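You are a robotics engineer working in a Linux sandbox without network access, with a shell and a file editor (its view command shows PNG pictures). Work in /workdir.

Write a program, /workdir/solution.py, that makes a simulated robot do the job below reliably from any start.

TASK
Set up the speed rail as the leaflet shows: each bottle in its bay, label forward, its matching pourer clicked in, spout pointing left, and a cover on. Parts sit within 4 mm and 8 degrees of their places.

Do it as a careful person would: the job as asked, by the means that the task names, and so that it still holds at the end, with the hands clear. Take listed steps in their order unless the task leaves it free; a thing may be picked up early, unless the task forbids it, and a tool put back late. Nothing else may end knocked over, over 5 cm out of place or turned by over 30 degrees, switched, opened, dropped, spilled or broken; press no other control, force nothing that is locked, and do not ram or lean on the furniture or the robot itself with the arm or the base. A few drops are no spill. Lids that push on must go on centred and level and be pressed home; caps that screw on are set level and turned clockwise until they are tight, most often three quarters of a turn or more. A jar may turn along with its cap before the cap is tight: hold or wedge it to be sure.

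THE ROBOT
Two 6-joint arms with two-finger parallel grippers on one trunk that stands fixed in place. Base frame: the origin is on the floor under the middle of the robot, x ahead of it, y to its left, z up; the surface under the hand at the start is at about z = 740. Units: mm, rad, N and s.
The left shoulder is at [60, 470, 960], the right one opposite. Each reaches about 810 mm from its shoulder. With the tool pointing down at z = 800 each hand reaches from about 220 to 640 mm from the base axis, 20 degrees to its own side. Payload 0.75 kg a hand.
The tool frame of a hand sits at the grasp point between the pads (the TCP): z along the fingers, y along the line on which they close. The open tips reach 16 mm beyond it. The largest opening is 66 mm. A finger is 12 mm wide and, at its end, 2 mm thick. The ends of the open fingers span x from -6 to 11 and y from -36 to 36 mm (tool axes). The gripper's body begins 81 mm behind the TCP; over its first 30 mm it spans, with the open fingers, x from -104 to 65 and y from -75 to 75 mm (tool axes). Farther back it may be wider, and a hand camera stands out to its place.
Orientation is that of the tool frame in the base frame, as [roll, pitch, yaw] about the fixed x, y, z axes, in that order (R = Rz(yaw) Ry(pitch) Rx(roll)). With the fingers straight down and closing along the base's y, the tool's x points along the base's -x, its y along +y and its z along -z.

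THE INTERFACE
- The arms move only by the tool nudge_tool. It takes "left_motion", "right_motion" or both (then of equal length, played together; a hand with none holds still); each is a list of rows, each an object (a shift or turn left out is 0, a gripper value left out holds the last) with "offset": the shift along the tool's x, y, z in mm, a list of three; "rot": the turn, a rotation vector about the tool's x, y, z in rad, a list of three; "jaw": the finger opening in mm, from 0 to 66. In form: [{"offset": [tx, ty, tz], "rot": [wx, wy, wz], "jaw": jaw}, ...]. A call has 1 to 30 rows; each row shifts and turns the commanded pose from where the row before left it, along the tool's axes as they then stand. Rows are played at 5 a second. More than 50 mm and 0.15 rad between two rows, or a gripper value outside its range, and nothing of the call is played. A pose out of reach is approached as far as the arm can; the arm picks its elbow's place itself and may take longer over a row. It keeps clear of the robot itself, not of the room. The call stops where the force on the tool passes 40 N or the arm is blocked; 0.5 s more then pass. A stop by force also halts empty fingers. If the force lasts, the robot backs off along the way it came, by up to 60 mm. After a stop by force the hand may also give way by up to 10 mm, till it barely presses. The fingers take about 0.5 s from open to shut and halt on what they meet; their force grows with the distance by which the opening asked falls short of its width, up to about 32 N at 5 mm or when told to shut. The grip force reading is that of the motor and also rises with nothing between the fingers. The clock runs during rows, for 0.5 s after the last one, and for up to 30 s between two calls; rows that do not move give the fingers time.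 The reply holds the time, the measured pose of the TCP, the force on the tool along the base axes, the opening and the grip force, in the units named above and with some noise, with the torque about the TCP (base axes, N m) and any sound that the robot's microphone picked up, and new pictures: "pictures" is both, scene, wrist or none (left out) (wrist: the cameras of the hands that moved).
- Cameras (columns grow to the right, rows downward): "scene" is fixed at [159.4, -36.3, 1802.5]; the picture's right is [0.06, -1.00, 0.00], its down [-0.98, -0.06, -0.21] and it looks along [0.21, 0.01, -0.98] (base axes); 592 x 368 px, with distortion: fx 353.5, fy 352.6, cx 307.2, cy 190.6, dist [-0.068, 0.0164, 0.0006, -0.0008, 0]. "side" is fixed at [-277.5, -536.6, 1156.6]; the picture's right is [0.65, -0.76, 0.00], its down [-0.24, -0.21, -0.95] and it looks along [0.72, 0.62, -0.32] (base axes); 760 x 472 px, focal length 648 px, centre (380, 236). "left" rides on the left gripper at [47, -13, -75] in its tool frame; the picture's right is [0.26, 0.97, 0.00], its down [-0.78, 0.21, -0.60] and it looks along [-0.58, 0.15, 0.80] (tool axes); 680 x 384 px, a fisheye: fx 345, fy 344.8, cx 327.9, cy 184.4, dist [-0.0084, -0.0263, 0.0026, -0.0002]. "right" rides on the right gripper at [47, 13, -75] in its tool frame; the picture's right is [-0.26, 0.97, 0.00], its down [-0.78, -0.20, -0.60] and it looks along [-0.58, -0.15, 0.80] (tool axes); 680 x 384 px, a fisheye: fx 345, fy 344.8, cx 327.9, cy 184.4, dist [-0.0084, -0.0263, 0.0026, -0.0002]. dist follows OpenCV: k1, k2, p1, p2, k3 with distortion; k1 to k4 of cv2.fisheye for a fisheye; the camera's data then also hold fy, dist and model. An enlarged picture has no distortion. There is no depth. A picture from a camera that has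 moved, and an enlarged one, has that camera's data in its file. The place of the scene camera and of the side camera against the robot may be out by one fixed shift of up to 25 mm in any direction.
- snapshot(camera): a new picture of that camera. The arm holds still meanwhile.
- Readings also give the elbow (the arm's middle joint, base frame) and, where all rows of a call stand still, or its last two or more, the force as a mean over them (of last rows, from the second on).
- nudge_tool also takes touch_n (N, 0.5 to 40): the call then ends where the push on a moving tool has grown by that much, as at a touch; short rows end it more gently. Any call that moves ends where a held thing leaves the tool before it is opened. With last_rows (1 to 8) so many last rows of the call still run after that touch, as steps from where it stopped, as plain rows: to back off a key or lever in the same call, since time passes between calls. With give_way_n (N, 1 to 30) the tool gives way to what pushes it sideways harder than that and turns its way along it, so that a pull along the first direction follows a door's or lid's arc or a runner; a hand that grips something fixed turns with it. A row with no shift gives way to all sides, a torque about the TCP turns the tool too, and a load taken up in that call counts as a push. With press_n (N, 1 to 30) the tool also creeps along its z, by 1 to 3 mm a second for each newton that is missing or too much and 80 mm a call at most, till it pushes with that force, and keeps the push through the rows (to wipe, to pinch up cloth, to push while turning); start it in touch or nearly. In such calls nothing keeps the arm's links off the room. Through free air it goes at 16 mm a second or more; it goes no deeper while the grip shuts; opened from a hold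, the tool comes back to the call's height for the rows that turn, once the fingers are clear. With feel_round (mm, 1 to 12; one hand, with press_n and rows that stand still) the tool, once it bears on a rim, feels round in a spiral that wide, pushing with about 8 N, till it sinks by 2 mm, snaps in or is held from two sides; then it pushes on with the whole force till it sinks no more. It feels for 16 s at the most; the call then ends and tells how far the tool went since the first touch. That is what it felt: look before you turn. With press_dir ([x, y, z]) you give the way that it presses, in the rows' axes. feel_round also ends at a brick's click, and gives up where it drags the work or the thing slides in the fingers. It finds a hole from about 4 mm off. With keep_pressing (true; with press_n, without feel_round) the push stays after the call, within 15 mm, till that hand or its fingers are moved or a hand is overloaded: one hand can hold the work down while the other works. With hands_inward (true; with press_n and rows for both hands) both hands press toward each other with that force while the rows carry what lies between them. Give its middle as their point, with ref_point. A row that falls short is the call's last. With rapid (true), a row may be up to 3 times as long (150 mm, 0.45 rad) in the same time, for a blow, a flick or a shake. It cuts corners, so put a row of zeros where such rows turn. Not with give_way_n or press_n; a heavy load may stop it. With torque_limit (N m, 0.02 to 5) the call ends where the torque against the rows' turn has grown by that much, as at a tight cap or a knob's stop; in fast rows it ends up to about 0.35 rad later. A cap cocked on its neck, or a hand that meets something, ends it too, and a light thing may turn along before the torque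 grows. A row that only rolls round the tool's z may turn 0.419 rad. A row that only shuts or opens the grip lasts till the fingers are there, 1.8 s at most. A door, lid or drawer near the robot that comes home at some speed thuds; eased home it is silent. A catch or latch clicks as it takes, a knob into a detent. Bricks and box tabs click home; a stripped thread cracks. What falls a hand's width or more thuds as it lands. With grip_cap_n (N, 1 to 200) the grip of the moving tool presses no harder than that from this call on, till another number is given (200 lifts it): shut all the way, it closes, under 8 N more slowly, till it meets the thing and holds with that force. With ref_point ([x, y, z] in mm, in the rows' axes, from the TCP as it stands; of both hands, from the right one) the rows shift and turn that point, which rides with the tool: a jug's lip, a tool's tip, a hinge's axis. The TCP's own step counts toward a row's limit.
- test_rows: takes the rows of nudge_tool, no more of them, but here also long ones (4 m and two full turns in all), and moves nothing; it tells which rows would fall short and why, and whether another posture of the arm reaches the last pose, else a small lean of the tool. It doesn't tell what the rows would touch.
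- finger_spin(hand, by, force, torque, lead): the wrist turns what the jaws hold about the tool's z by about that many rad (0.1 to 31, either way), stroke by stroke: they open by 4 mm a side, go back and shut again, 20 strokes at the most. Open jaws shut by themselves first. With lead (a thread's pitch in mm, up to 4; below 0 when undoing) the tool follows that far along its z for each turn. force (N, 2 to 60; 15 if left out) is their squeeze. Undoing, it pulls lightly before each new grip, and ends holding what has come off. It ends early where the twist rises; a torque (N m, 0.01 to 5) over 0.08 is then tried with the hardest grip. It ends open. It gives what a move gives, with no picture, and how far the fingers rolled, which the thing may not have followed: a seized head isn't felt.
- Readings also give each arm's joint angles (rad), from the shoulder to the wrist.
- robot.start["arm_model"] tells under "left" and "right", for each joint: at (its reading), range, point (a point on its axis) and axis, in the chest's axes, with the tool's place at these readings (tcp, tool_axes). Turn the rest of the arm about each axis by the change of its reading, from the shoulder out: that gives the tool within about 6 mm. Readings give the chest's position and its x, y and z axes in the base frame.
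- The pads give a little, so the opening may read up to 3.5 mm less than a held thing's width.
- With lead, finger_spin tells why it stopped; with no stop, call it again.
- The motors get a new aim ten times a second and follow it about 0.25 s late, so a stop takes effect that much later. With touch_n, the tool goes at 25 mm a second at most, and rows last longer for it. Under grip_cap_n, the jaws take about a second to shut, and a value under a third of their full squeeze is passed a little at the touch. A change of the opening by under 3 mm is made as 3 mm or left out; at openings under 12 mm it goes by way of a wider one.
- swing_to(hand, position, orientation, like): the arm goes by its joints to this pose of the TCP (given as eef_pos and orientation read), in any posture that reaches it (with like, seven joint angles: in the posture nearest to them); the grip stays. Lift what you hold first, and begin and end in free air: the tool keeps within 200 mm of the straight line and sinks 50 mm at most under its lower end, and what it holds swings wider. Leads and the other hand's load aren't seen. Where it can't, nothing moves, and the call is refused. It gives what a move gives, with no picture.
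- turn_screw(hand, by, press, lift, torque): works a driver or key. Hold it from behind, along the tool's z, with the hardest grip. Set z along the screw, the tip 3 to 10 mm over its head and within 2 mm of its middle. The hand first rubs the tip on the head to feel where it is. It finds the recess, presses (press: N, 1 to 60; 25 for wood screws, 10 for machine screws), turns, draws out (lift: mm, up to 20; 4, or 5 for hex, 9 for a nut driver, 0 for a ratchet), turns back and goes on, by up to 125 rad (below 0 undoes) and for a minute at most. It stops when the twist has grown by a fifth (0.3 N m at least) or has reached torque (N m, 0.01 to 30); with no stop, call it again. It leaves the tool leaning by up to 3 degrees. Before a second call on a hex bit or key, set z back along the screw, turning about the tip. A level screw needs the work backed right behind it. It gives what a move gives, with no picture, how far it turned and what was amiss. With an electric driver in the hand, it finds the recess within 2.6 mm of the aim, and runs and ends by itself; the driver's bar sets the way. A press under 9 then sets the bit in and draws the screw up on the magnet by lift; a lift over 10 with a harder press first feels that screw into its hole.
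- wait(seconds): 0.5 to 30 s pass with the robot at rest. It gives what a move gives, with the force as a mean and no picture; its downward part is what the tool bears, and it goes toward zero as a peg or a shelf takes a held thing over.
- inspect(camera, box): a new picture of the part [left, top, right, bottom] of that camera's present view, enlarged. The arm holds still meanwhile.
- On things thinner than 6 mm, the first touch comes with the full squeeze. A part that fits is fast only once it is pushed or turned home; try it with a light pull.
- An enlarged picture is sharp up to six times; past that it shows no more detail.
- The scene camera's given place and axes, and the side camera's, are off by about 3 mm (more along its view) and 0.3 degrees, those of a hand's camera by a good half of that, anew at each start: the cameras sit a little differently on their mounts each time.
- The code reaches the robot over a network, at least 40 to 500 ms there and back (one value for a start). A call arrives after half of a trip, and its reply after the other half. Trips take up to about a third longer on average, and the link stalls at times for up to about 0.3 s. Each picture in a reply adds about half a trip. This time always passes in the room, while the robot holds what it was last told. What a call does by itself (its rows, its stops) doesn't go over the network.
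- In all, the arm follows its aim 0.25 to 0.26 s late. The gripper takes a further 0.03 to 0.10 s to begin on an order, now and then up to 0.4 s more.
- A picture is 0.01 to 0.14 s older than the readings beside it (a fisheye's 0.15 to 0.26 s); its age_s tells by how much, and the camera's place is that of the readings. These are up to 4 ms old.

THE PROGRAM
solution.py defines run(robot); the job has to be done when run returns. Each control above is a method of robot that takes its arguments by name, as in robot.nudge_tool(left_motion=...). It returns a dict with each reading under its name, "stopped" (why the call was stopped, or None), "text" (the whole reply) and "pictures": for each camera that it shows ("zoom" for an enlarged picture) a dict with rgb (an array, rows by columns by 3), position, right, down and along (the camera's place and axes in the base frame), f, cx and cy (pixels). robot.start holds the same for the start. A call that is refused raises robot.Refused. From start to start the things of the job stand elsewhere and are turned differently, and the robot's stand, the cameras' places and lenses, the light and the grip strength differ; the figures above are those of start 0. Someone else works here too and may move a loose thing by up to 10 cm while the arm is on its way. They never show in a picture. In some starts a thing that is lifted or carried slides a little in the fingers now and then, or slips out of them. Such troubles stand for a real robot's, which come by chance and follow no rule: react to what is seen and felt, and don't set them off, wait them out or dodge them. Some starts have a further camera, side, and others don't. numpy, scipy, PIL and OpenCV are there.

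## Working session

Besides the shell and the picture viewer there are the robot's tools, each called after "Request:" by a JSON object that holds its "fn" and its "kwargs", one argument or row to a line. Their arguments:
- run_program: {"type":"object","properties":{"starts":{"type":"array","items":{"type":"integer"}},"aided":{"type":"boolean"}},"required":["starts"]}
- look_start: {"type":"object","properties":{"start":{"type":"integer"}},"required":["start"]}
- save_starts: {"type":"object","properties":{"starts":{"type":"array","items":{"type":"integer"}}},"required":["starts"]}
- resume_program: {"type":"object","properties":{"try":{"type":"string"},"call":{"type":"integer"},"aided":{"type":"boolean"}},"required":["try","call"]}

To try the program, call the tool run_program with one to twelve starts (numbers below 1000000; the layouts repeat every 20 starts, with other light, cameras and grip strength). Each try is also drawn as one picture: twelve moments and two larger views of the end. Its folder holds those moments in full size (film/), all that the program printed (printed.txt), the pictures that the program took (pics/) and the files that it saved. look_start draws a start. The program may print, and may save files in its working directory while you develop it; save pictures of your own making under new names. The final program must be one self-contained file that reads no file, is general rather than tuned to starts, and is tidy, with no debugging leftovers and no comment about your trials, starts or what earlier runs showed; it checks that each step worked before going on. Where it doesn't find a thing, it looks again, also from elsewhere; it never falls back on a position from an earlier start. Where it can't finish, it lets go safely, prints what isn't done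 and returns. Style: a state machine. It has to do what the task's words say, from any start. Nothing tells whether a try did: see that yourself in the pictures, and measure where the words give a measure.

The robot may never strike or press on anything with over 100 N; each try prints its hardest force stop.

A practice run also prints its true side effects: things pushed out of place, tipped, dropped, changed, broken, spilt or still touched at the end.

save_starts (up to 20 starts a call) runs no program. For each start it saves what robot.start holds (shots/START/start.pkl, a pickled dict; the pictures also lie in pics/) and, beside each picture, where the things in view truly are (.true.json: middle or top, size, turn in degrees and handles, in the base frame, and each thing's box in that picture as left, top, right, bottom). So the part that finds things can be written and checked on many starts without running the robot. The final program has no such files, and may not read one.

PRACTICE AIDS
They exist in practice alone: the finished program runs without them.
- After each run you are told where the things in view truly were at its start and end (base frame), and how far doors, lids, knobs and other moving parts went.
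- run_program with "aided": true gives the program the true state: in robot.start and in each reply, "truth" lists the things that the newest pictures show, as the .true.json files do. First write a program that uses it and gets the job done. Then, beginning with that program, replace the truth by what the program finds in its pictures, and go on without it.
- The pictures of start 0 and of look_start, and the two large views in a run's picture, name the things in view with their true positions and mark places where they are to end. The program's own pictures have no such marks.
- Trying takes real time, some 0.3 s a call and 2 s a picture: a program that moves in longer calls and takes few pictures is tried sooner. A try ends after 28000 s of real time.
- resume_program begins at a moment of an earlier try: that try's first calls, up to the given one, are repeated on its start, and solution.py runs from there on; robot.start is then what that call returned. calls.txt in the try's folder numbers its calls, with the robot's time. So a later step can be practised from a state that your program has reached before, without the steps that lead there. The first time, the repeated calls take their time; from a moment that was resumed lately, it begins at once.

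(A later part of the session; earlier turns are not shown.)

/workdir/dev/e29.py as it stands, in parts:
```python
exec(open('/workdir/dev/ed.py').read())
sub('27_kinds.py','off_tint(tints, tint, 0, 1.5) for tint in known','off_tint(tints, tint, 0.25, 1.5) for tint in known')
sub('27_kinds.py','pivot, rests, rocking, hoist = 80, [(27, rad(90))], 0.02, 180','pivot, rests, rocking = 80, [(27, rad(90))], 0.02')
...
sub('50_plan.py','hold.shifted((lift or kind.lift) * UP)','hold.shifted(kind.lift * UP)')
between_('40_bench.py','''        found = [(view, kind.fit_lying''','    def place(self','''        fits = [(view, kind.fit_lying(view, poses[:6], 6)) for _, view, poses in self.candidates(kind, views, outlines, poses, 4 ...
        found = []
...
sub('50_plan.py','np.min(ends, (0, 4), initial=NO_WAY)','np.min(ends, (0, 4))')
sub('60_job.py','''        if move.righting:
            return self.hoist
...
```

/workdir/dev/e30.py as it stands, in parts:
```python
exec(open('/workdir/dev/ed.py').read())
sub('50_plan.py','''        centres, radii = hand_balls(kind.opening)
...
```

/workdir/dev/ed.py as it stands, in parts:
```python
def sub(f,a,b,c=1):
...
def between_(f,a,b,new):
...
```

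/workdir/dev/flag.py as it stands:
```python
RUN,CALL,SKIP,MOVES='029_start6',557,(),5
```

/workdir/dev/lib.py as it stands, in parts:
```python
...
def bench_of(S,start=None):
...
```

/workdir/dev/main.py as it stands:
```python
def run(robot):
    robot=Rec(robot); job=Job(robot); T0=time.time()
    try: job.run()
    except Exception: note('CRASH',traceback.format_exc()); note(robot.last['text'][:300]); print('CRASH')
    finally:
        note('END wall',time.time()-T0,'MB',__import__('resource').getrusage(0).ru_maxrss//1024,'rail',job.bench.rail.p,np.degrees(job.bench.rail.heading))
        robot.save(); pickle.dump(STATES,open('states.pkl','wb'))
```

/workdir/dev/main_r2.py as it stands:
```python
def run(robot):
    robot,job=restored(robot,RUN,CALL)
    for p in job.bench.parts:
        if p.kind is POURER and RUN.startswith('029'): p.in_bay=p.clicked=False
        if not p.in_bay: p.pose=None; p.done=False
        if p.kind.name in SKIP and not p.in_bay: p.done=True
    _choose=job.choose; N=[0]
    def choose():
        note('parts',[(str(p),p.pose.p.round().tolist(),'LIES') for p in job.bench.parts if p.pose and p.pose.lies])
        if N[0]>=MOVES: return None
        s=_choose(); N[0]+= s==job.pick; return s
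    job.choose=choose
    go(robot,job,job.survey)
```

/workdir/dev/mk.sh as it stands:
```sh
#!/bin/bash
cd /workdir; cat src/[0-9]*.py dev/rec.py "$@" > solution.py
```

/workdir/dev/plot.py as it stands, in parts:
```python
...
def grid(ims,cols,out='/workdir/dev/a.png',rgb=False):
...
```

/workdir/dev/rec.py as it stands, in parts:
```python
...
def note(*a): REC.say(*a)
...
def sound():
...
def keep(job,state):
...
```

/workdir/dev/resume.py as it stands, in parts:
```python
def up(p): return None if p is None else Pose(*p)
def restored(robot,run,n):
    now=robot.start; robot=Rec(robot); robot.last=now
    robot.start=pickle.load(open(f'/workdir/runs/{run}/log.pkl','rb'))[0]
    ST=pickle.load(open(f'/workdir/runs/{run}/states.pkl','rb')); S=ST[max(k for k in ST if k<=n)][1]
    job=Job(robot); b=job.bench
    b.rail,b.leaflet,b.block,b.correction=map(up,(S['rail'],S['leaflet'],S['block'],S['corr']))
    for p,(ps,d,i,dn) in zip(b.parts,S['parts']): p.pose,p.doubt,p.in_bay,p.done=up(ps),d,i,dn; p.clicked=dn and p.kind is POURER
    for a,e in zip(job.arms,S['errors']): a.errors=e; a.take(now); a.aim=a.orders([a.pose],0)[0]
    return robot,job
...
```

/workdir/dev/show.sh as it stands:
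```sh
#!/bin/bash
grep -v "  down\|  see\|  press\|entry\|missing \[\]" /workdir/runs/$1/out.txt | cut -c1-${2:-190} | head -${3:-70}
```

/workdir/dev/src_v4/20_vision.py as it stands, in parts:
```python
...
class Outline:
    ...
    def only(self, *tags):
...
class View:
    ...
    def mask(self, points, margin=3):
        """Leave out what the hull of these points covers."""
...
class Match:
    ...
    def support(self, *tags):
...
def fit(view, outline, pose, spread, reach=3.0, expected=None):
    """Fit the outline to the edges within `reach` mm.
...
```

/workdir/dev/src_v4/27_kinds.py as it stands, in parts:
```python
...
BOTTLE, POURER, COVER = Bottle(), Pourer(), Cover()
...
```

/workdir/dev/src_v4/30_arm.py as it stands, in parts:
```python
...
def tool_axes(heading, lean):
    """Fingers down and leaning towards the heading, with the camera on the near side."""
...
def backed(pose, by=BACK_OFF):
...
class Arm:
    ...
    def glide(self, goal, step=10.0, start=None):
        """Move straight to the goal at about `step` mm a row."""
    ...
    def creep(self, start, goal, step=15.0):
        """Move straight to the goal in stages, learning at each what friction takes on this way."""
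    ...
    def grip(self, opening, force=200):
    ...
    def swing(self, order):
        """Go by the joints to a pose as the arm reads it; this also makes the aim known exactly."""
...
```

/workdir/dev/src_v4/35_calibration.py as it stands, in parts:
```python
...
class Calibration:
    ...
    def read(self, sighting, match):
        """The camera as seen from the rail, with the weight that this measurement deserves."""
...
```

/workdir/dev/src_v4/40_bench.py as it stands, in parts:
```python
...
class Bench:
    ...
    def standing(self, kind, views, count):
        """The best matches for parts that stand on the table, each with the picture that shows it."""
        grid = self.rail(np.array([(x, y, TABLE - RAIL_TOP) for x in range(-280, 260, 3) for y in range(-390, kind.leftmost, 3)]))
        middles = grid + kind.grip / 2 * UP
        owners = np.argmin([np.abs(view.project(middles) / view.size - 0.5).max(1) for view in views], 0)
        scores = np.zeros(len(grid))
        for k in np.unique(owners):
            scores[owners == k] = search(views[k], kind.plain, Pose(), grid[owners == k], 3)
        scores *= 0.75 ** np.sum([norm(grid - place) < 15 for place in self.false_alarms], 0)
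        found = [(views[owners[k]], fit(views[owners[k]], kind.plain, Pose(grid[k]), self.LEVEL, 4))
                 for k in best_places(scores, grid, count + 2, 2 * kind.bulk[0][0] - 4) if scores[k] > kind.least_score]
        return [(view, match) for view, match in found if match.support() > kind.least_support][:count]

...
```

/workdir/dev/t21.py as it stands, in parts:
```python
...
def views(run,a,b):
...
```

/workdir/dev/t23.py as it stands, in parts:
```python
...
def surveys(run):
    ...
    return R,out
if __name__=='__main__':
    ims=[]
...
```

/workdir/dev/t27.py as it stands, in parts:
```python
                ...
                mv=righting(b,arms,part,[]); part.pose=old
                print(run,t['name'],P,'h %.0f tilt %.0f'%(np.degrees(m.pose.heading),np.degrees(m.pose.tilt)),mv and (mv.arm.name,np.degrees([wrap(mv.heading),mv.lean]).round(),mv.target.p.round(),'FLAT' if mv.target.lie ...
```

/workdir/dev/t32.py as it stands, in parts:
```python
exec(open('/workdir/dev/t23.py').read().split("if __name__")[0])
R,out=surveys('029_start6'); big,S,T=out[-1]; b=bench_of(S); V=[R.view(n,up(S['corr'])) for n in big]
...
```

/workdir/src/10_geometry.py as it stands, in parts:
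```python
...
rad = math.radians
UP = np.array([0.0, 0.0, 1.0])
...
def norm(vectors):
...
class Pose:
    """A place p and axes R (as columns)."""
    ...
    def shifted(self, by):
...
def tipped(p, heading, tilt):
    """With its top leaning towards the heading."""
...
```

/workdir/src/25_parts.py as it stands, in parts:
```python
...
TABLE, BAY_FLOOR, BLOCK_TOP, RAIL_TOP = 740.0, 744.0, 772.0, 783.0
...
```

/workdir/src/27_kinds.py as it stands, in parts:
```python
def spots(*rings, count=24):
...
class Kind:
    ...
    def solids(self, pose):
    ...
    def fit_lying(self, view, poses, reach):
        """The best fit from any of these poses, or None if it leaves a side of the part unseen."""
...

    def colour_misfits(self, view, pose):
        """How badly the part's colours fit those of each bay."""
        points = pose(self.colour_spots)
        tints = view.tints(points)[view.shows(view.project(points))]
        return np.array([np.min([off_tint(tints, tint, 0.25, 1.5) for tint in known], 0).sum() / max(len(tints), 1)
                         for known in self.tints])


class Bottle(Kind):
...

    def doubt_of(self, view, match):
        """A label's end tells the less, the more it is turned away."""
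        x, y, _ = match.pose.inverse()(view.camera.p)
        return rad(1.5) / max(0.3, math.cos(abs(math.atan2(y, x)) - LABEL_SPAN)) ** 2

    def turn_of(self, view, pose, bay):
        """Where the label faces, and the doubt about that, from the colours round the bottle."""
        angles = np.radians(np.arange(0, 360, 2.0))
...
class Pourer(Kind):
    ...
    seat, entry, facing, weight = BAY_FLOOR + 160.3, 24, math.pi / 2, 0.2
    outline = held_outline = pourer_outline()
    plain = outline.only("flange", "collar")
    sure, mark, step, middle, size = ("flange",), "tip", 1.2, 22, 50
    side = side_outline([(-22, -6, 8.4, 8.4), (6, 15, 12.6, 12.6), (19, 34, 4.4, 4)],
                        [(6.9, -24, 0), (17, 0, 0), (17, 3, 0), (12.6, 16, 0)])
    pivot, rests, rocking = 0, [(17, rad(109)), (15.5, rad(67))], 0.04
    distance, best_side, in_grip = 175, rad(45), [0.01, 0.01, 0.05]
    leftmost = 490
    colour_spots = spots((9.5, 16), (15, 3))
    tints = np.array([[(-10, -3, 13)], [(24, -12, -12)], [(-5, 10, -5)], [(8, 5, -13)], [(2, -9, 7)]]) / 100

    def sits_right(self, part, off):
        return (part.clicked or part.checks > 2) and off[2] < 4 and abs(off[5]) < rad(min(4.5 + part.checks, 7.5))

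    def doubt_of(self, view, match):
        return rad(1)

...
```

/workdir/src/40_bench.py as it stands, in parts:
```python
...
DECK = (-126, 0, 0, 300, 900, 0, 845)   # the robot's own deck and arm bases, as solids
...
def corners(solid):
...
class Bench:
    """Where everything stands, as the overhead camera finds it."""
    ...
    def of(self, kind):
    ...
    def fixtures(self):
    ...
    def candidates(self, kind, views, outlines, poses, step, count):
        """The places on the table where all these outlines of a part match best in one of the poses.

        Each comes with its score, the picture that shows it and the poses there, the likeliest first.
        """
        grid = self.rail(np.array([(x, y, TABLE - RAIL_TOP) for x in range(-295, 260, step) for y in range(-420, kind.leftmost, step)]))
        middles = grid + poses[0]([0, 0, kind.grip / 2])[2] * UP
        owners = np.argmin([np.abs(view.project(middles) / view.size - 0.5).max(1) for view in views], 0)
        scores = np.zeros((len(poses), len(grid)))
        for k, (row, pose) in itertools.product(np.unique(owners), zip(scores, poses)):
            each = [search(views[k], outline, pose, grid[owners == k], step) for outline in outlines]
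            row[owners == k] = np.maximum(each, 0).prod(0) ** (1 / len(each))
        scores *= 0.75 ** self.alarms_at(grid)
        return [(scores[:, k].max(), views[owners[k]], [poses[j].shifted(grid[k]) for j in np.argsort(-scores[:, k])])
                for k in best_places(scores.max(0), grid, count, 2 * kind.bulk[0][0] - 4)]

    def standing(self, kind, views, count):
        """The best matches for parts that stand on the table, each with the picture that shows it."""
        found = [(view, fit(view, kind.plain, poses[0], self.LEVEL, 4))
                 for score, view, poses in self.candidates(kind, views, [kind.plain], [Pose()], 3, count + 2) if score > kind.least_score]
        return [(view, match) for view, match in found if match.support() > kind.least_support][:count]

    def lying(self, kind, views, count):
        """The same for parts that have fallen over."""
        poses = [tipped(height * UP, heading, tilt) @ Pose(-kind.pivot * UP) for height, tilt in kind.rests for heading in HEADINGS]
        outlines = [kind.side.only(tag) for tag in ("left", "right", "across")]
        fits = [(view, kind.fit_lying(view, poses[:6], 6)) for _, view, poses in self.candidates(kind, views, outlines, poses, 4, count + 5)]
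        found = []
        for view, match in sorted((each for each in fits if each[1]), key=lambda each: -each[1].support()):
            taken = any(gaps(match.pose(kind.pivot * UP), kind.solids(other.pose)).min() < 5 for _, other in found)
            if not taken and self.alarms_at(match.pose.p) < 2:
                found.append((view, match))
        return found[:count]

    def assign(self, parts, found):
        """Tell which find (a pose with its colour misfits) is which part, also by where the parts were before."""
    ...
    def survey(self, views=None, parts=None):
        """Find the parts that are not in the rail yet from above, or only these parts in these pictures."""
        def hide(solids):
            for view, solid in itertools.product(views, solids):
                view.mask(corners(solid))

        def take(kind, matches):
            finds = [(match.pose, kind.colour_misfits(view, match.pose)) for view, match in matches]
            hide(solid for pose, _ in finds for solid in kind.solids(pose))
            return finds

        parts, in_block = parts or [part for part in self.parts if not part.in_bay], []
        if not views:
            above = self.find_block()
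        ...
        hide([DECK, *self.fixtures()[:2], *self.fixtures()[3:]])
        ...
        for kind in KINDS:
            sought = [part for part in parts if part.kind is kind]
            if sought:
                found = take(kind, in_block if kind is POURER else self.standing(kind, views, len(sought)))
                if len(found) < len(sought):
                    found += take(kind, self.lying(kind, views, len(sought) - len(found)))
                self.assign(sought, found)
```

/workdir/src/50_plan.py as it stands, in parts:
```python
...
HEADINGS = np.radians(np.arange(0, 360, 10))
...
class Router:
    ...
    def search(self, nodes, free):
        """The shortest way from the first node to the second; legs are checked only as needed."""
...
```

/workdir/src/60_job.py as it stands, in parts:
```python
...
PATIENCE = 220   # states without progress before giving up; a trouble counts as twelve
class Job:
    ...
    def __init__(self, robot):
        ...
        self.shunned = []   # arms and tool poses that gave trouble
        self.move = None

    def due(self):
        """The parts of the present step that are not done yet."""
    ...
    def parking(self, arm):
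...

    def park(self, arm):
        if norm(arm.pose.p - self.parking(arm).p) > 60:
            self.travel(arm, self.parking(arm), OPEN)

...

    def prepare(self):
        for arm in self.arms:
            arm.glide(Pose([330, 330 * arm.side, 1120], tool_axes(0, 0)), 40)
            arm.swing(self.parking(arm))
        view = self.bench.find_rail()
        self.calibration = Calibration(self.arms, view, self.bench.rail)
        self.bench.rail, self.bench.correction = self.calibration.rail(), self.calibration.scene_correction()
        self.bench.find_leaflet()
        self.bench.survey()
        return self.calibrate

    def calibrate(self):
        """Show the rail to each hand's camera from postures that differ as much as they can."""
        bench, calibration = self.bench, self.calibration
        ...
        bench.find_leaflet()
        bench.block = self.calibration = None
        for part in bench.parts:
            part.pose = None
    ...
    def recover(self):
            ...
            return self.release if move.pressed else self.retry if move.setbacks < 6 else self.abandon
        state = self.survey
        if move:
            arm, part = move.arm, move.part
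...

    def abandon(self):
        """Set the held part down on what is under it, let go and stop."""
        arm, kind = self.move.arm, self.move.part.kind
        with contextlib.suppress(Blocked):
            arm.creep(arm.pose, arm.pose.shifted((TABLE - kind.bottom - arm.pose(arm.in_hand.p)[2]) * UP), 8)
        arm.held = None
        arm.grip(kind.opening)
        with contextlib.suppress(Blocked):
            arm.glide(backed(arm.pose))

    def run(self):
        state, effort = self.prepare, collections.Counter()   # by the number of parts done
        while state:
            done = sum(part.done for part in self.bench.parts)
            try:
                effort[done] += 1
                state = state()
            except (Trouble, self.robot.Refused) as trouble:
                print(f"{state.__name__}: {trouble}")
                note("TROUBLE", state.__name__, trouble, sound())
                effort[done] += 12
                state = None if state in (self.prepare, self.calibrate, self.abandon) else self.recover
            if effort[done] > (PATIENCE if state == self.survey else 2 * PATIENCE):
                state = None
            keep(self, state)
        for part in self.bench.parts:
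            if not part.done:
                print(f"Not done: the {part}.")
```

View /workdir/dev/a.png

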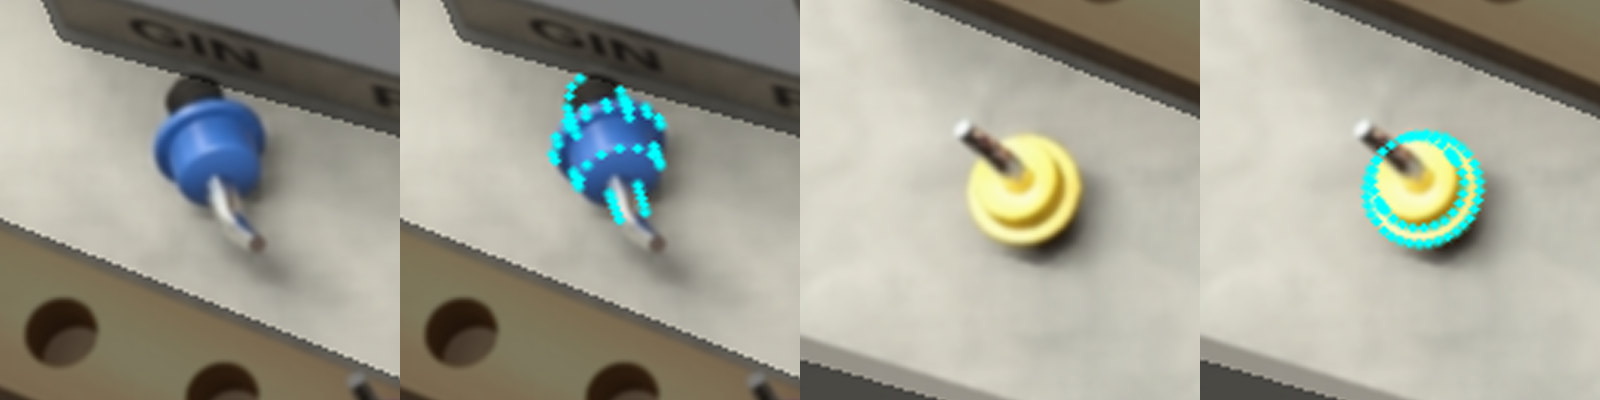

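```bash
cd /workdir; cat > dev/e31.py <<'E'
exec(open('/workdir/dev/ed.py').read())
sub('27_kinds.py','''    def colour_misfits(self, view, pose):
        """How badly''','''    def colour_odds(self, view, points):
        """Whether the part's middle could be at these points, going by their colours (0 to 1)."""
        return 1.0

    def colour_misfits(self, view, pose):
        """How badly''')
sub('27_kinds.py','''    leftmost = 490
    colour_spots = spots((9.5''','''    least_score, least_support, leftmost = 0.18, 0.6, 400
    colour_spots = spots((9.5''')
sub('27_kinds.py','''    def doubt_of(self, view, match):
        return rad(1)
''','''    def doubt_of(self, view, match):
        return rad(1)

    def colour_odds(self, view, points):
        tints = view.tints(points[:, None] + spots((9, 0), count=8))
        return np.clip(np.median(norm(tints), 1) / 0.04 - 0.8, 0, 1)
''')
sub('40_bench.py','''        for k, (row, pose) in itertools.product(np.unique(owners), zip(scores, poses)):
            each = [search(views[k], outline, pose, grid[owners == k], step) for outline in outlines]
            row[owners == k] = np.maximum(each, 0).prod(0) ** (1 / len(each))
''','''        for k in np.unique(owners):
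            odds = kind.colour_odds(views[k], middles[owners == k])
            for row, pose in zip(scores, poses):
                each = [search(views[k], outline, pose, grid[owners == k], step) for outline in outlines]
                row[owners == k] = odds * np.maximum(each, 0).prod(0) ** (1 / len(each))
''')
sub('40_bench.py','''        found = [(view, fit(view, kind.plain, poses[0], self.LEVEL, 4))
                 for score, view, poses in self.candidates(kind, views, [kind.plain], [Pose()], 3, count + 2) if score > kind.least_score]
''','''        places = self.candidates(kind, views, [kind.plain], [Pose(-kind.bottom * UP)], 3, count + 2)
        found = [(view, fit(view, kind.plain, poses[0], self.LEVEL, 4)) for score, view, poses in places if score > kind.least_score]
''')
sub('40_bench.py','''        fits = [(view, kind.fit_lying(view, poses[:6], 6)) for _, view, poses in self.candidates(kind, views, outlines, poses, 4, count + 5)]
''','''        places = self.candidates(kind, views, outlines, poses, 4, count + 5)
        fits = [(view, kind.fit_lying(view, poses[:6], 6)) for score, view, poses in places if score > 0.05]
''')
sub('40_bench.py','''            if sought:
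                found = take(kind, in_block if kind is POURER else self.standing(kind, views, len(sought)))
                if len(found) < len(sought):
                    found += take(kind, self.lying(kind, views, len(sought) - len(found)))
                self.assign(sought, found)''','''            found = take(kind, in_block) if sought and kind is POURER else []
            for finder in (self.standing, self.lying):
                if len(found) < len(sought):
                    found += take(kind, finder(kind, views, len(sought) - len(found)))
            self.assign(sought, found)''')
E
python3 dev/e31.py
cat > dev/t33.py <<'E'
exec(open('/workdir/dev/t23.py').read().split("if __name__")[0])
import time
for run in sys.argv[1:]:
    R,out=surveys(run); big,S,T=out[-1]; b=bench_of(S); V=[R.view(n,up(S['corr'])) for n in big]
    for v in V:
        for s in [DECK]+b.fixtures()[:2]+b.fixtures()[3:]+[s for p in b.of(BOTTLE) for s in BOTTLE.solids(p.pose)]: v.mask(corners(s))
    L=[t for t in T if 'pourer' in t['name'] and 'block' not in t['name'] and 700<t['centre'][2]<786]
    print(run,[(t['name'],t['centre'],t['tilt']) for t in L]); kind=POURER
    def rep(tag,sc,v,m):
        c=m.pose([0,0,16.7]); d=min([c-t['centre'] for t in L],key=norm,default=np.full(3,99.))
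        print('  ',tag,'sc %.2f sup %.2f'%(sc,m.support()),c.round(),d.round() if norm(d)<25 else '-','tilt %.0f'%np.degrees(m.pose.tilt),kind.colour_misfits(v,m.pose).min().round(3))
    for sc,v,ps in b.candidates(kind,V,[kind.plain],[Pose(24*UP)],3,5): rep('stand',sc,v,fit(v,kind.plain,ps[0],b.LEVEL,4))
    poses = [tipped(height * UP, heading, tilt) @ Pose(-kind.pivot * UP) for height, tilt in kind.rests for heading in HEADINGS]
    for sc,v,ps in b.candidates(kind,V,[kind.side.only(t) for t in ('left','right','across')],poses,4,7):
        m=kind.fit_lying(v,ps[:6],6)
        if m: rep('lie',sc,v,m)
        else: print('   lie sc %.2f none'%sc,ps[0].p.round())
E
python3 dev/t33.py 029_start6 029_start4 029_start5 029_start9
```

```text
029_start6 [('blue pourer', [380.0, 187.0, 762.0], 67), ('red pourer', [295.0, -114.0, 762.0], 67), ('yellow pourer', [247.0, 214.0, 781.0], 0)]
   stand sc 0.30 sup 0.72 [255. 212. 781.] [ 8. -2. -0.] tilt 0 0.012
   stand sc 0.27 sup 0.48 [ 297. -112.  781.] [ 2.  2. 19.] tilt 0 0.03
   stand sc 0.26 sup 0.41 [390. 184. 781.] [10. -3. 19.] tilt 0 0.023
   stand sc 0.14 sup 0.17 [ 281. -363.  781.] - tilt 0 0.041
   stand sc 0.12 sup 0.13 [ 392. -365.  781.] - tilt 0 0.043
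   lie sc 0.30 sup 0.69 [ 297. -118.  762.] [ 2. -4.  0.] tilt 66 0.023
   lie sc 0.17 sup 0.64 [387. 183. 762.] [ 7. -4. -0.] tilt 68 0.021
   lie sc 0.17 none [253. 210. 757.]
   lie sc 0.13 none [ 287. -355.  757.]
   lie sc 0.11 none [ 207. -353.  757.]
   lie sc 0.11 none [ 503. -366.  757.]
   lie sc 0.11 none [ 367. -352.  756.]
029_start4 [('blue pourer', [455.0, 230.0, 762.0], 67), ('red pourer', [427.0, 192.0, 752.0], 109), ('green pourer', [496.0, 92.0, 751.0], 110), ('purple pourer', [334.0, -42.0, 751.0], 110)]
   stand sc 0.24 sup 0.40 [468. 216. 781.] - tilt 0 0.02
   stand sc 0.23 sup 0.36 [437. 177. 781.] - tilt 0 0.015
   stand sc 0.23 sup 0.31 [502.  77. 781.] - tilt 0 0.014
   stand sc 0.23 sup 0.36 [338. -37. 781.] - tilt 0 0.022
   stand sc 0.16 sup 0.20 [ 552. -315.  781.] - tilt 0 0.037
   lie sc 0.29 sup 0.60 [459. 227. 762.] [ 4. -3.  0.] tilt 66 0.011
   lie sc 0.28 sup 0.52 [338. -45. 761.] [ 4. -3. 10.] tilt 70 0.021
   lie sc 0.26 sup 0.62 [431. 189. 752.] [ 4. -3. -0.] tilt 109 0.013
   lie sc 0.24 sup 0.53 [499.  88. 751.] [ 3. -4.  0.] tilt 110 0.009
   lie sc 0.15 none [ 419. -314.  756.]
   lie sc 0.12 none [ 315. -302.  756.]
   lie sc 0.12 none [ 339. -326.  756.]
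029_start5 [('green pourer', [449.0, 87.0, 752.0], 109), ('yellow pourer', [328.0, -11.0, 752.0], 108), ('purple pourer', [445.0, -35.0, 751.0], 110)]
   stand sc 0.22 sup 0.32 [448. -45. 781.] - tilt 0 0.023
   stand sc 0.20 sup 0.34 [450.  75. 781.] - tilt 0 0.021
   stand sc 0.17 sup 0.33 [341.  -7. 781.] - tilt 0 0.027
   stand sc 0.14 sup 0.44 [416. -19. 781.] - tilt 0 0.031
   stand sc 0.14 sup 0.16 [ 453. -409.  781.] - tilt 0 0.043
   lie sc 0.26 sup 0.70 [334.  -8. 752.] [ 6.  3. -0.] tilt 108 0.023
   lie sc 0.19 sup 0.43 [449. -36. 752.] [ 4. -1.  1.] tilt 109 0.017
   lie sc 0.18 none [421. -17. 757.]
   lie sc 0.18 none [449.  84. 756.]
   lie sc 0.16 none [ 389. -117.  757.]
   lie sc 0.14 none [ 230. -397.  757.]
   lie sc 0.14 none [ 270. -397.  757.]
029_start9 [('purple pourer', [260.0, -200.0, 751.0], 110)]
   stand sc 0.20 sup 0.21 [ 273. -351.  781.] - tilt 0 0.043
   stand sc 0.20 sup 0.26 [ 568. -358.  781.] - tilt 0 0.045
   stand sc 0.20 sup 0.27 [ 272. -192.  781.] - tilt 0 0.023
   stand sc 0.17 sup 0.19 [ 353. -357.  781.] - tilt 0 0.04
   stand sc 0.13 sup 0.19 [ 430. -357.  781.] - tilt 0 0.04
   lie sc 0.29 sup 0.64 [ 264. -202.  752.] [ 4. -2.  1.] tilt 109 0.026
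   lie sc 0.15 none [ 220. -222.  757.]
   lie sc 0.14 none [220. -66. 756.]
   lie sc 0.14 none [ 220. -346.  756.]
   lie sc 0.14 none [221. 266. 757.]
   lie sc 0.14 none [221. 366. 757.]
   lie sc 0.14 none [ 220. -102.  756.]
```

```bash
cd /workdir; echo "RUN,CALL,SKIP,MOVES='029_start6',557,(),8" > dev/flag.py; dev/mk.sh dev/flag.py dev/resume.py dev/main_r2.py; python3 -c "import solution"
```

```text
(no output)
```

Request:
{"fn": "resume_program", "kwargs": {
  "try": "029_start6",
  "call": 557,
  "aided": true
}}

```text
start 6: the program ran to its end; ended at 1270 s after 361 calls; force stops 0; side effects: none; picture: runs/035_start6/film.png
truly, at the start (base frame, mm): gin batch bottle middle [614.0, -290.0, 820.0], turned 135.0 degrees; dust cover middle [376.0, -135.0, 771.0], turned 86.0 degrees; rum batch bottle middle [374.0, 339.0, 820.0], turned 89.0 degrees; dust cover middle [231.0, -40.0, 771.0], turned -179.0 degrees; lime batch bottle middle [482.0, -279.0, 820.0], turned -36.0 degrees; dust cover middle [367.0, -56.0, 771.0], turned -147.0 degrees; syrup batch bottle middle [576.0, 372.0, 820.0], turned 2.0 degrees; dust cover middle [308.0, -161.0, 771.0], turned 75.0 degrees; berry batch bottle middle [293.0, 397.0, 820.0], turned -67.0 degrees; dust cover middle [349.0, -293.0, 771.0], turned -147.0 degrees; blue pourer middle [315.0, 160.0, 789.0], turned -66.0 degrees; red pourer middle [305.0, 57.0, 789.0], turned -146.0 degrees; green pourer middle [325.0, 264.0, 789.0], turned -21.0 degrees; yellow pourer middle [320.0, 212.0, 789.0], turned -96.0 degrees; purple pourer middle [310.0, 109.0, 789.0], turned -116.0 degrees; pourer block middle [315.0, 160.0, 756.0], turned -96.0 degrees
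truly, at the end (base frame, mm): gin batch bottle middle [461.0, 210.0, 824.0], turned -91.0 degrees; dust cover middle [376.0, -135.0, 771.0], turned 86.0 degrees; rum batch bottle middle [459.0, 125.0, 824.0], turned -87.0 degrees; dust cover middle [231.0, -40.0, 771.0], turned -179.0 degrees; lime batch bottle middle [461.0, 42.0, 824.0], turned -90.0 degrees; dust cover middle [367.0, -56.0, 771.0], turned -147.0 degrees; syrup batch bottle middle [460.0, -43.0, 824.0], turned -90.0 degrees; dust cover middle [309.0, -162.0, 771.0], turned 75.0 degrees; berry batch bottle middle [462.0, -127.0, 824.0], turned -89.0 degrees; dust cover middle [349.0, -293.0, 771.0], turned -147.0 degrees; blue pourer middle [461.0, 210.0, 921.0], turned -91.0 degrees; red pourer middle [459.0, 125.0, 921.0], turned -90.0 degrees; green pourer middle [461.0, 42.0, 921.0], turned -89.0 degrees; yellow pourer middle [247.0, 214.0, 781.0], turned -103.0 degrees; purple pourer middle [462.0, -127.0, 921.0], turned -89.0 degrees; ice strainer middle [250.0, 650.0, 765.0], turned 90.0 degrees
Not done: the syrup pourer.
Not done: the gin cover.
Not done: the rum cover.
Not done: the lime cover.
Not done: the syrup cover.
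Not done: the berry cover.
```

```bash
cd /workdir; dev/show.sh 035_start6 170 200 | grep "MOVE\|TROUB\|CHECK\|CRASH\|missing\|searched\|grip"
```

```text
[13] MOVE gin pourer left [35.95 20.   24.05] [399.88 191.5  755.48] [320.07 157.89 772.  ] False
[16] MOVE gin pourer left [35.51 20.   24.49] [399.66 191.   756.86] [320.07 157.89 772.  ] False
[25] grip 24.0 32.5 [ 0.42  0.64 -1.11] gin pourer: [20.26  3.59 12.29] -128±180
[57] MOVE rum pourer right [-138.82   20.     78.82] [ 308.47 -107.56  755.54] [292.28 -11.76 755.54] False
[61] MOVE rum pourer right [-138.64   20.     78.64] [ 308.06 -108.22  759.55] [292.33 -11.84 759.55] False
[70] grip 24.0 33.1 [-2.01 -0.14 -1.14] rum pourer: [12.81  5.87 12.6 ] 28±180
[108] MOVE rum pourer right [-60.57 -20.   160.57] [291.59 -12.42 759.81] [308.27  54.42 772.  ] False
[117] grip 24.0 33.2 [-0.41  1.21 -0.01] rum pourer: [-4.7   8.5  13.86] 26±180
[152] MOVE rum pourer left [-90.    12.     2.41] [310.62  57.43 773.97] [464.99 118.49 904.3 ] True
[162] grip 24.0 33.0 [ 0.67 -1.02  0.07] rum pourer: [ 3.72 -1.46 -1.35] 2±1
[194] CHECK rum pourer [-0.5   0.11  1.21] 0.44 ([459.0, 125.0, 904.3], 90.0, 0)
[206] MOVE gin pourer left [-120.     12.     56.29] [320.78 156.39 772.7 ] [468.6  204.64 904.3 ] True
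[218] grip 24.0 33.1 [1.09 0.24 0.6 ] gin pourer: [ 5.58 -3.65  0.08] -1±1
[245] CHECK gin pourer [-0.99  0.59  1.07] 0.05 ([461.0, 210.0, 904.3], 89.0, 0)
[256] MOVE berry pourer right [60.   24.   38.91] [315.26 104.83 772.06] [ 463.   -133.34  904.3 ] True
[263] MOVE berry pourer right [60.  24.  35.9] [316.42 106.23 774.15] [ 463.   -133.34  904.3 ] True
[272] grip 24.0 33.1 [0.56 1.38 1.23] berry pourer: [ 3.77 -4.32  1.59] 0±1
[301] CHECK berry pourer [0.94 0.23 1.91] 0.41 ([462.0, -127.0, 904.3], 91.0, 0)
[312] MOVE lime pourer left [ 30.    24.   -70.39] [332.63 261.32 772.06] [464.67  36.49 904.3 ] True
[320] grip 24.0 33.2 [ 1.05 -0.74  1.15] lime pourer: [ 7.71 -2.31 -2.03] -2±1
[349] CHECK lime pourer [-0.81  0.08  0.98] 1.72 ([461.0, 42.0, 904.3], 91.0, 0)
```

```bash
cd /workdir; cat > dev/e32.py <<'E'
exec(open('/workdir/dev/ed.py').read())
sub('60_job.py','''        self.move = None

    def due''','''        self.move = self.calibration = None
        self.beginnings, self.ready = 0, False

    def due''')
sub('60_job.py','''    def prepare(self):
        for arm in self.arms:
            arm.glide(Pose([330, 330 * arm.side, 1120], tool_axes(0, 0)), 40)
            arm.swing(self.parking(arm))
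        view''','''    def prepare(self):
        """Take the arms out of the overhead camera's way, and find the rail and what stands round it."""
        self.beginnings += 1
        if self.beginnings > 3:
            return self.abandon
        for arm in self.arms:
            if self.calibration:
                self.park(arm)
            elif not self.parked(arm):
                arm.glide(Pose([330, 330 * arm.side, 1120], tool_axes(0, 0)), 40)
                arm.swing(self.parking(arm))
        self.bench = Bench(self.robot)
        view''')
sub('60_job.py','''    def park(self, arm):
        if norm(arm.pose.p - self.parking(arm).p) > 60:
''','''    def parked(self, arm):
        return norm(arm.pose.p - self.parking(arm).p) < 60

    def park(self, arm):
        if not self.parked(arm):
''')
sub('60_job.py','''        bench.block = self.calibration = None
''','''        bench.block, self.calibration, self.ready = None, None, True
''')
sub('60_job.py','''        state = self.survey
        if move:''','''        state = self.survey if self.ready else self.prepare
        if move:''')
between_('60_job.py','    def abandon(self):',None,'''    def abandon(self):
        """Set a held part down on what is under it, let go and stop."""
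        for arm in self.arms:
            if arm.held:
                kind = arm.held.kind
                with contextlib.suppress(Trouble):
                    arm.creep(arm.pose, arm.pose.shifted((TABLE - kind.bottom - arm.pose(arm.in_hand.p)[2]) * UP), 8)
                arm.held = None
                arm.grip(kind.opening)
                arm.glide(backed(arm.pose))

    def run(self):
        state, effort = self.prepare, collections.Counter()   # by the number of parts done
        while state:
            done = sum(part.done for part in self.bench.parts)
            effort[done] += 1
            if effort[done] > (PATIENCE if state == self.survey else 2 * PATIENCE):
                state = self.abandon
            try:
                state = state()
            except Exception as trouble:   # a step that failed, a refused call or a fit that broke down
                print(f"{state.__name__}: {trouble}")
                note("TROUBLE", state.__name__, trouble, sound(), "" if isinstance(trouble, Trouble) else "CRASH " + traceback.format_exc())
                effort[done] += 12
                state = None if state == self.abandon else self.recover
            keep(self, state)
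        for part in self.bench.parts:
            if not part.done:
                print(f"Not done: the {part}.")
''')
E
python3 dev/e32.py; sed -i 's/    job=Job(robot); b=job.bench/    job=Job(robot); b=job.bench; job.ready=True/' dev/resume.py; dev/mk.sh dev/main.py; python3 -c "import solution"; cp -r src dev/src_v5
```

```text
(no output)
```

Request:
{"fn": "run_program", "kwargs": {
  "starts": [45,47,40,41,42,43],
  "aided": true
}}

```text
start 45: the program ran to its end; ended at 1304 s after 1018 calls; force stops 0; side effects: none; picture: runs/036_start45/film.png
truly, at the start (base frame, mm): gin batch bottle middle [596.0, -290.0, 820.0], turned 33.0 degrees; dust cover middle [266.0, 21.0, 771.0], turned 95.0 degrees; rum batch bottle middle [475.0, 316.0, 820.0], turned 130.0 degrees; dust cover middle [278.0, -60.0, 771.0], turned -104.0 degrees; lime batch bottle middle [481.0, -308.0, 820.0], turned 155.0 degrees; dust cover middle [395.0, -251.0, 771.0], turned 89.0 degrees; syrup batch bottle middle [635.0, 265.0, 820.0], turned -121.0 degrees; dust cover middle [306.0, -173.0, 771.0], turned 62.0 degrees; berry batch bottle middle [276.0, 344.0, 820.0], turned 103.0 degrees; dust cover middle [400.0, -347.0, 771.0], turned 18.0 degrees; blue pourer middle [392.0, 9.0, 789.0], turned -66.0 degrees; red pourer middle [382.0, -94.0, 789.0], turned -146.0 degrees; green pourer middle [403.0, 113.0, 789.0], turned -21.0 degrees; yellow pourer middle [398.0, 61.0, 789.0], turned -96.0 degrees; purple pourer middle [387.0, -42.0, 789.0], turned -116.0 degrees; pourer block middle [392.0, 9.0, 756.0], turned -96.0 degrees
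truly, at the end (base frame, mm): gin batch bottle middle [510.0, 158.0, 824.0], turned -90.0 degrees; dust cover middle [509.0, 159.0, 938.0], turned 154.0 degrees; rum batch bottle middle [511.0, 75.0, 824.0], turned -90.0 degrees; dust cover middle [511.0, 75.0, 938.0], turned -29.0 degrees; lime batch bottle middle [512.0, -11.0, 824.0], turned -89.0 degrees; dust cover middle [509.0, -94.0, 938.0], turned 160.0 degrees; syrup batch bottle middle [510.0, -94.0, 824.0], turned -91.0 degrees; dust cover middle [511.0, -11.0, 938.0], turned 158.0 degrees; berry batch bottle middle [510.0, -178.0, 824.0], turned -89.0 degrees; dust cover middle [510.0, -177.0, 938.0], turned -7.0 degrees; blue pourer middle [510.0, 158.0, 921.0], turned -90.0 degrees; red pourer middle [511.0, 75.0, 921.0], turned -89.0 degrees; green pourer middle [512.0, -11.0, 921.0], turned -90.0 degrees; yellow pourer middle [510.0, -94.0, 921.0], turned -88.0 degrees; purple pourer middle [510.0, -178.0, 921.0], turned -90.0 degrees; ice strainer middle [300.0, 600.0, 765.0], turned 90.0 degrees
check: the rum bottle does not sit right yet

start 47: the program ran to its end; ended at 1500 s after 1015 calls; force stops 0; side effects: none; picture: runs/036_start47/film.png
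truly, at the start (base frame, mm): gin batch bottle middle [644.0, -185.0, 820.0], turned -144.0 degrees; dust cover middle [323.0, 98.0, 771.0], turned 69.0 degrees; rum batch bottle middle [350.0, 307.0, 820.0], turned -104.0 degrees; dust cover middle [309.0, -43.0, 771.0], turned 176.0 degrees; lime batch bottle middle [512.0, -210.0, 820.0], turned -163.0 degrees; dust cover middle [373.0, 17.0, 771.0], turned 102.0 degrees; syrup batch bottle middle [608.0, 392.0, 820.0], turned 96.0 degrees; dust cover middle [297.0, -123.0, 771.0], turned 49.0 degrees; berry batch bottle middle [314.0, 409.0, 820.0], turned -48.0 degrees; dust cover middle [286.0, -205.0, 771.0], turned -150.0 degrees; blue pourer middle [239.0, 183.0, 789.0], turned -64.0 degrees; red pourer middle [231.0, 79.0, 789.0], turned -144.0 degrees; green pourer middle [247.0, 287.0, 789.0], turned -19.0 degrees; yellow pourer middle [243.0, 235.0, 789.0], turned -94.0 degrees; purple pourer middle [235.0, 131.0, 789.0], turned -114.0 degrees; pourer block middle [239.0, 183.0, 756.0], turned -94.0 degrees
truly, at the end (base frame, mm): gin batch bottle middle [463.0, 259.0, 824.0], turned -90.0 degrees; dust cover middle [462.0, 259.0, 938.0], turned 68.0 degrees; rum batch bottle middle [460.0, 175.0, 824.0], turned -90.0 degrees; dust cover middle [462.0, 89.0, 938.0], turned 177.0 degrees; lime batch bottle middle [461.0, 89.0, 824.0], turned -90.0 degrees; dust cover middle [460.0, 175.0, 938.0], turned 103.0 degrees; syrup batch bottle middle [461.0, 4.0, 824.0], turned -90.0 degrees; dust cover middle [462.0, 4.0, 938.0], turned 120.0 degrees; berry batch bottle middle [461.0, -80.0, 824.0], turned -88.0 degrees; dust cover middle [461.0, -80.0, 938.0], turned -103.0 degrees; blue pourer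 middle [463.0, 259.0, 921.0], turned -92.0 degrees; red pourer middle [460.0, 175.0, 921.0], turned -90.0 degrees; green pourer middle [461.0, 89.0, 921.0], turned -90.0 degrees; yellow pourer middle [461.0, 4.0, 921.0], turned -91.0 degrees; purple pourer middle [461.0, -80.0, 921.0], turned -88.0 degrees; ice strainer middle [250.0, 700.0, 765.0], turned 90.0 degrees
truly, parts that move: light switch rocker turns from -7 (shut) to 7 (open) degrees: 7 at the start, 7 to 7 on the way, 7 at the end
check: the lime bottle does not sit right yet
pick: stopped in row 7 (right hand): the held thing left the tool; the commanded pose is now the measured one

start 40: the program ran to its end; ended at 1724 s after 1018 calls; force stops 0; side effects: none; picture: runs/036_start40/film.png
truly, at the start (base frame, mm): gin batch bottle middle [605.0, -235.0, 820.0], turned -22.0 degrees; dust cover middle [318.0, 90.0, 771.0], turned 146.0 degrees; rum batch bottle middle [412.0, 362.0, 820.0], turned 23.0 degrees; dust cover middle [365.0, 7.0, 771.0], turned 121.0 degrees; lime batch bottle middle [356.0, -255.0, 820.0], turned -109.0 degrees; dust cover middle [250.0, -121.0, 771.0], turned 132.0 degrees; syrup batch bottle middle [514.0, 360.0, 820.0], turned -89.0 degrees; dust cover middle [228.0, -62.0, 771.0], turned -92.0 degrees; berry batch bottle middle [285.0, 402.0, 820.0], turned 71.0 degrees; dust cover middle [271.0, -252.0, 771.0], turned -16.0 degrees; blue pourer middle [220.0, 125.0, 789.0], turned -60.0 degrees; red pourer middle [221.0, 21.0, 789.0], turned -140.0 degrees; green pourer middle [219.0, 229.0, 789.0], turned -15.0 degrees; yellow pourer middle [220.0, 177.0, 789.0], turned -90.0 degrees; purple pourer middle [220.0, 73.0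, 789.0], turned -110.0 degrees; pourer block middle [220.0, 125.0, 756.0], turned -90.0 degrees
truly, at the end (base frame, mm): gin batch bottle middle [461.0, 209.0, 824.0], turned -89.0 degrees; dust cover middle [462.0, 209.0, 938.0], turned 152.0 degrees; rum batch bottle middle [462.0, 123.0, 824.0], turned -90.0 degrees; dust cover middle [462.0, 122.0, 938.0], turned 123.0 degrees; lime batch bottle middle [461.0, 37.0, 824.0], turned -92.0 degrees; dust cover middle [459.0, -44.0, 938.0], turned 63.0 degrees; syrup batch bottle middle [459.0, -44.0, 824.0], turned -90.0 degrees; dust cover middle [460.0, 38.0, 938.0], turned -2.0 degrees; berry batch bottle middle [460.0, -132.0, 824.0], turned -91.0 degrees; dust cover middle [460.0, -132.0, 938.0], turned 41.0 degrees; blue pourer middle [461.0, 209.0, 921.0], turned -88.0 degrees; red pourer middle [462.0, 123.0, 921.0], turned -89.0 degrees; green pourer middle [461.0, 37.0, 921.0], turned -89.0 degrees; yellow pourer middle [459.0, -44.0, 921.0], turned -89.0 degrees; purple pourer middle [460.0, -132.0, 921.0], turned -87.0 degrees; ice strainer middle [250.0, 650.0, 765.0], turned 90.0 degrees
pick: the rum cover is not where it was

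start 41: the program ran to its end; ended at 1185 s after 1001 calls; force stops 0; side effects: none; picture: runs/036_start41/film.png
truly, at the start (base frame, mm): gin batch bottle middle [627.0, -342.0, 820.0], turned -172.0 degrees; dust cover middle [363.0, -128.0, 771.0], turned 88.0 degrees; rum batch bottle middle [464.0, 192.0, 820.0], turned -130.0 degrees; dust cover middle [428.0, -208.0, 771.0], turned 43.0 degrees; lime batch bottle middle [487.0, -353.0, 820.0], turned 13.0 degrees; dust cover middle [353.0, -200.0, 771.0], turned 64.0 degrees; syrup batch bottle middle [530.0, 320.0, 820.0], turned -62.0 degrees; dust cover middle [332.0, -275.0, 771.0], turned -118.0 degrees; berry batch bottle middle [353.0, 275.0, 820.0], turned -87.0 degrees; dust cover middle [328.0, -370.0, 771.0], turned 99.0 degrees; blue pourer middle [363.0, 49.0, 789.0], turned -56.0 degrees; red pourer middle [370.0, -55.0, 789.0], turned -136.0 degrees; green pourer middle [356.0, 153.0, 789.0], turned -11.0 degrees; yellow pourer middle [359.0, 101.0, 789.0], turned -86.0 degrees; purple pourer middle [366.0, -3.0, 789.0], turned -106.0 degrees; pourer block middle [363.0, 49.0, 756.0], turned -86.0 degrees
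truly, at the end (base frame, mm): gin batch bottle middle [561.0, 110.0, 824.0], turned -90.0 degrees; dust cover middle [560.0, 110.0, 938.0], turned 121.0 degrees; rum batch bottle middle [561.0, 26.0, 824.0], turned -89.0 degrees; dust cover middle [560.0, -60.0, 938.0], turned 94.0 degrees; lime batch bottle middle [561.0, -60.0, 824.0], turned -89.0 degrees; dust cover middle [560.0, 26.0, 938.0], turned 142.0 degrees; syrup batch bottle middle [562.0, -144.0, 824.0], turned -89.0 degrees; dust cover middle [561.0, -145.0, 938.0], turned -47.0 degrees; berry batch bottle middle [562.0, -228.0, 824.0], turned -87.0 degrees; dust cover middle [561.0, -228.0, 938.0], turned 38.0 degrees; blue pourer middle [561.0, 110.0, 921.0], turned -89.0 degrees; red pourer middle [561.0, 26.0, 921.0], turned -90.0 degrees; green pourer middle [561.0, -60.0, 921.0], turned -93.0 degrees; yellow pourer middle [562.0, -144.0, 921.0], turned -90.0 degrees; purple pourer middle [562.0, -228.0, 921.0], turned -91.0 degrees; valve block middle [330.0, 730.0, 750.0], turned -90.0 degrees
check: the lime pourer does not sit right yet

start 42: the program ran to its end; ended at 1329 s after 1073 calls; force stops 0; side effects: none; picture: runs/036_start42/film.png
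truly, at the start (base frame, mm): gin batch bottle middle [435.0, -251.0, 820.0], turned -26.0 degrees; dust cover middle [268.0, -136.0, 771.0], turned 113.0 degrees; rum batch bottle middle [581.0, 262.0, 820.0], turned 95.0 degrees; dust cover middle [403.0, -109.0, 771.0], turned -84.0 degrees; lime batch bottle middle [406.0, -344.0, 820.0], turned 59.0 degrees; dust cover middle [350.0, -103.0, 771.0], turned 94.0 degrees; syrup batch bottle middle [534.0, 371.0, 820.0], turned -142.0 degrees; dust cover middle [415.0, -173.0, 771.0], turned 108.0 degrees; berry batch bottle middle [356.0, 335.0, 820.0], turned -41.0 degrees; dust cover middle [352.0, -208.0, 771.0], turned 137.0 degrees; blue pourer middle [286.0, 127.0, 789.0], turned -55.0 degrees; red pourer middle [295.0, 24.0, 789.0], turned -135.0 degrees; green pourer middle [276.0, 231.0, 789.0], turned -10.0 degrees; yellow pourer middle [281.0, 179.0, 789.0], turned -85.0 degrees; purple pourer middle [290.0, 76.0, 789.0], turned -105.0 degrees; pourer block middle [286.0, 127.0, 756.0], turned -85.0 degrees
truly, at the end (base frame, mm): gin batch bottle middle [511.0, 160.0, 824.0], turned -93.0 degrees; dust cover middle [508.0, -9.0, 938.0], turned 32.0 degrees; rum batch bottle middle [509.0, 77.0, 824.0], turned -90.0 degrees; dust cover middle [508.0, 77.0, 938.0], turned -42.0 degrees; lime batch bottle middle [508.0, -9.0, 824.0], turned -90.0 degrees; dust cover middle [511.0, 160.0, 938.0], turned 93.0 degrees; syrup batch bottle middle [512.0, -93.0, 824.0], turned -88.0 degrees; dust cover middle [511.0, -93.0, 938.0], turned 157.0 degrees; berry batch bottle middle [512.0, -178.0, 824.0], turned -92.0 degrees; dust cover middle [513.0, -178.0, 938.0], turned 161.0 degrees; blue pourer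 middle [511.0, 160.0, 921.0], turned -92.0 degrees; red pourer middle [509.0, 77.0, 921.0], turned -89.0 degrees; green pourer middle [508.0, -9.0, 921.0], turned -90.0 degrees; yellow pourer middle [512.0, -93.0, 921.0], turned -91.0 degrees; purple pourer middle [512.0, -178.0, 921.0], turned -90.0 degrees; ice strainer middle [300.0, 600.0, 765.0], turned 90.0 degrees
check: the rum bottle does not sit right yet

start 43: the program ran to its end; ended at 1335 s after 1305 calls; force stops 1, the hardest at 49 N; side effects: none; picture: runs/036_start43/film.png
truly, at the start (base frame, mm): gin batch bottle middle [587.0, -181.0, 820.0], turned 8.0 degrees; dust cover middle [327.0, 191.0, 771.0], turned 56.0 degrees; rum batch bottle middle [372.0, 402.0, 820.0], turned 91.0 degrees; dust cover middle [366.0, -89.0, 771.0], turned -130.0 degrees; lime batch bottle middle [442.0, -144.0, 820.0], turned 62.0 degrees; dust cover middle [365.0, -177.0, 771.0], turned 65.0 degrees; syrup batch bottle middle [484.0, 424.0, 820.0], turned -34.0 degrees; dust cover middle [228.0, -120.0, 771.0], turned 100.0 degrees; berry batch bottle middle [357.0, 500.0, 820.0], turned -55.0 degrees; dust cover middle [237.0, -195.0, 771.0], turned 67.0 degrees; blue pourer middle [236.0, 238.0, 789.0], turned -61.0 degrees; red pourer middle [234.0, 134.0, 789.0], turned -141.0 degrees; green pourer middle [238.0, 342.0, 789.0], turned -16.0 degrees; yellow pourer middle [237.0, 290.0, 789.0], turned -91.0 degrees; purple pourer middle [235.0, 186.0, 789.0], turned -111.0 degrees; pourer block middle [236.0, 238.0, 756.0], turned -91.0 degrees
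truly, at the end (base frame, mm): gin batch bottle middle [461.0, 312.0, 824.0], turned -91.0 degrees; dust cover middle [327.0, 191.0, 771.0], turned 56.0 degrees; rum batch bottle middle [461.0, 224.0, 824.0], turned -90.0 degrees; dust cover middle [366.0, -89.0, 771.0], turned -130.0 degrees; lime batch bottle middle [460.0, 137.0, 824.0], turned -87.0 degrees; dust cover middle [365.0, -177.0, 771.0], turned 65.0 degrees; syrup batch bottle middle [462.0, 56.0, 824.0], turned -90.0 degrees; dust cover middle [228.0, -120.0, 771.0], turned 100.0 degrees; berry batch bottle middle [461.0, -30.0, 824.0], turned -90.0 degrees; dust cover middle [237.0, -195.0, 771.0], turned 67.0 degrees; blue pourer middle [461.0, 312.0, 921.0], turned -89.0 degrees; red pourer middle [461.0, 224.0, 921.0], turned -90.0 degrees; green pourer middle [460.0, 137.0, 921.0], turned -89.0 degrees; yellow pourer middle [462.0, 56.0, 921.0], turned -90.0 degrees; purple pourer middle [235.0, 185.0, 813.0], turned -94.0 degrees; pourer block middle [248.0, 197.0, 756.0], turned -89.0 degrees
truly, parts that move: light switch rocker turns from -7 (shut) to 7 (open) degrees: 7 at the start, 7 to 7 on the way, 7 at the end
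insert: the berry pourer does not go into its place
insert: the berry pourer does not go into its place
insert: the berry pourer does not go into its place
insert: the berry pourer does not go into its place
insert: the berry pourer does not go into its place
insert: the berry pourer does not go into its place
Not done: the berry pourer.
Not done: the gin cover.
Not done: the rum cover.
Not done: the lime cover.
Not done: the syrup cover.
Not done: the berry cover.
```

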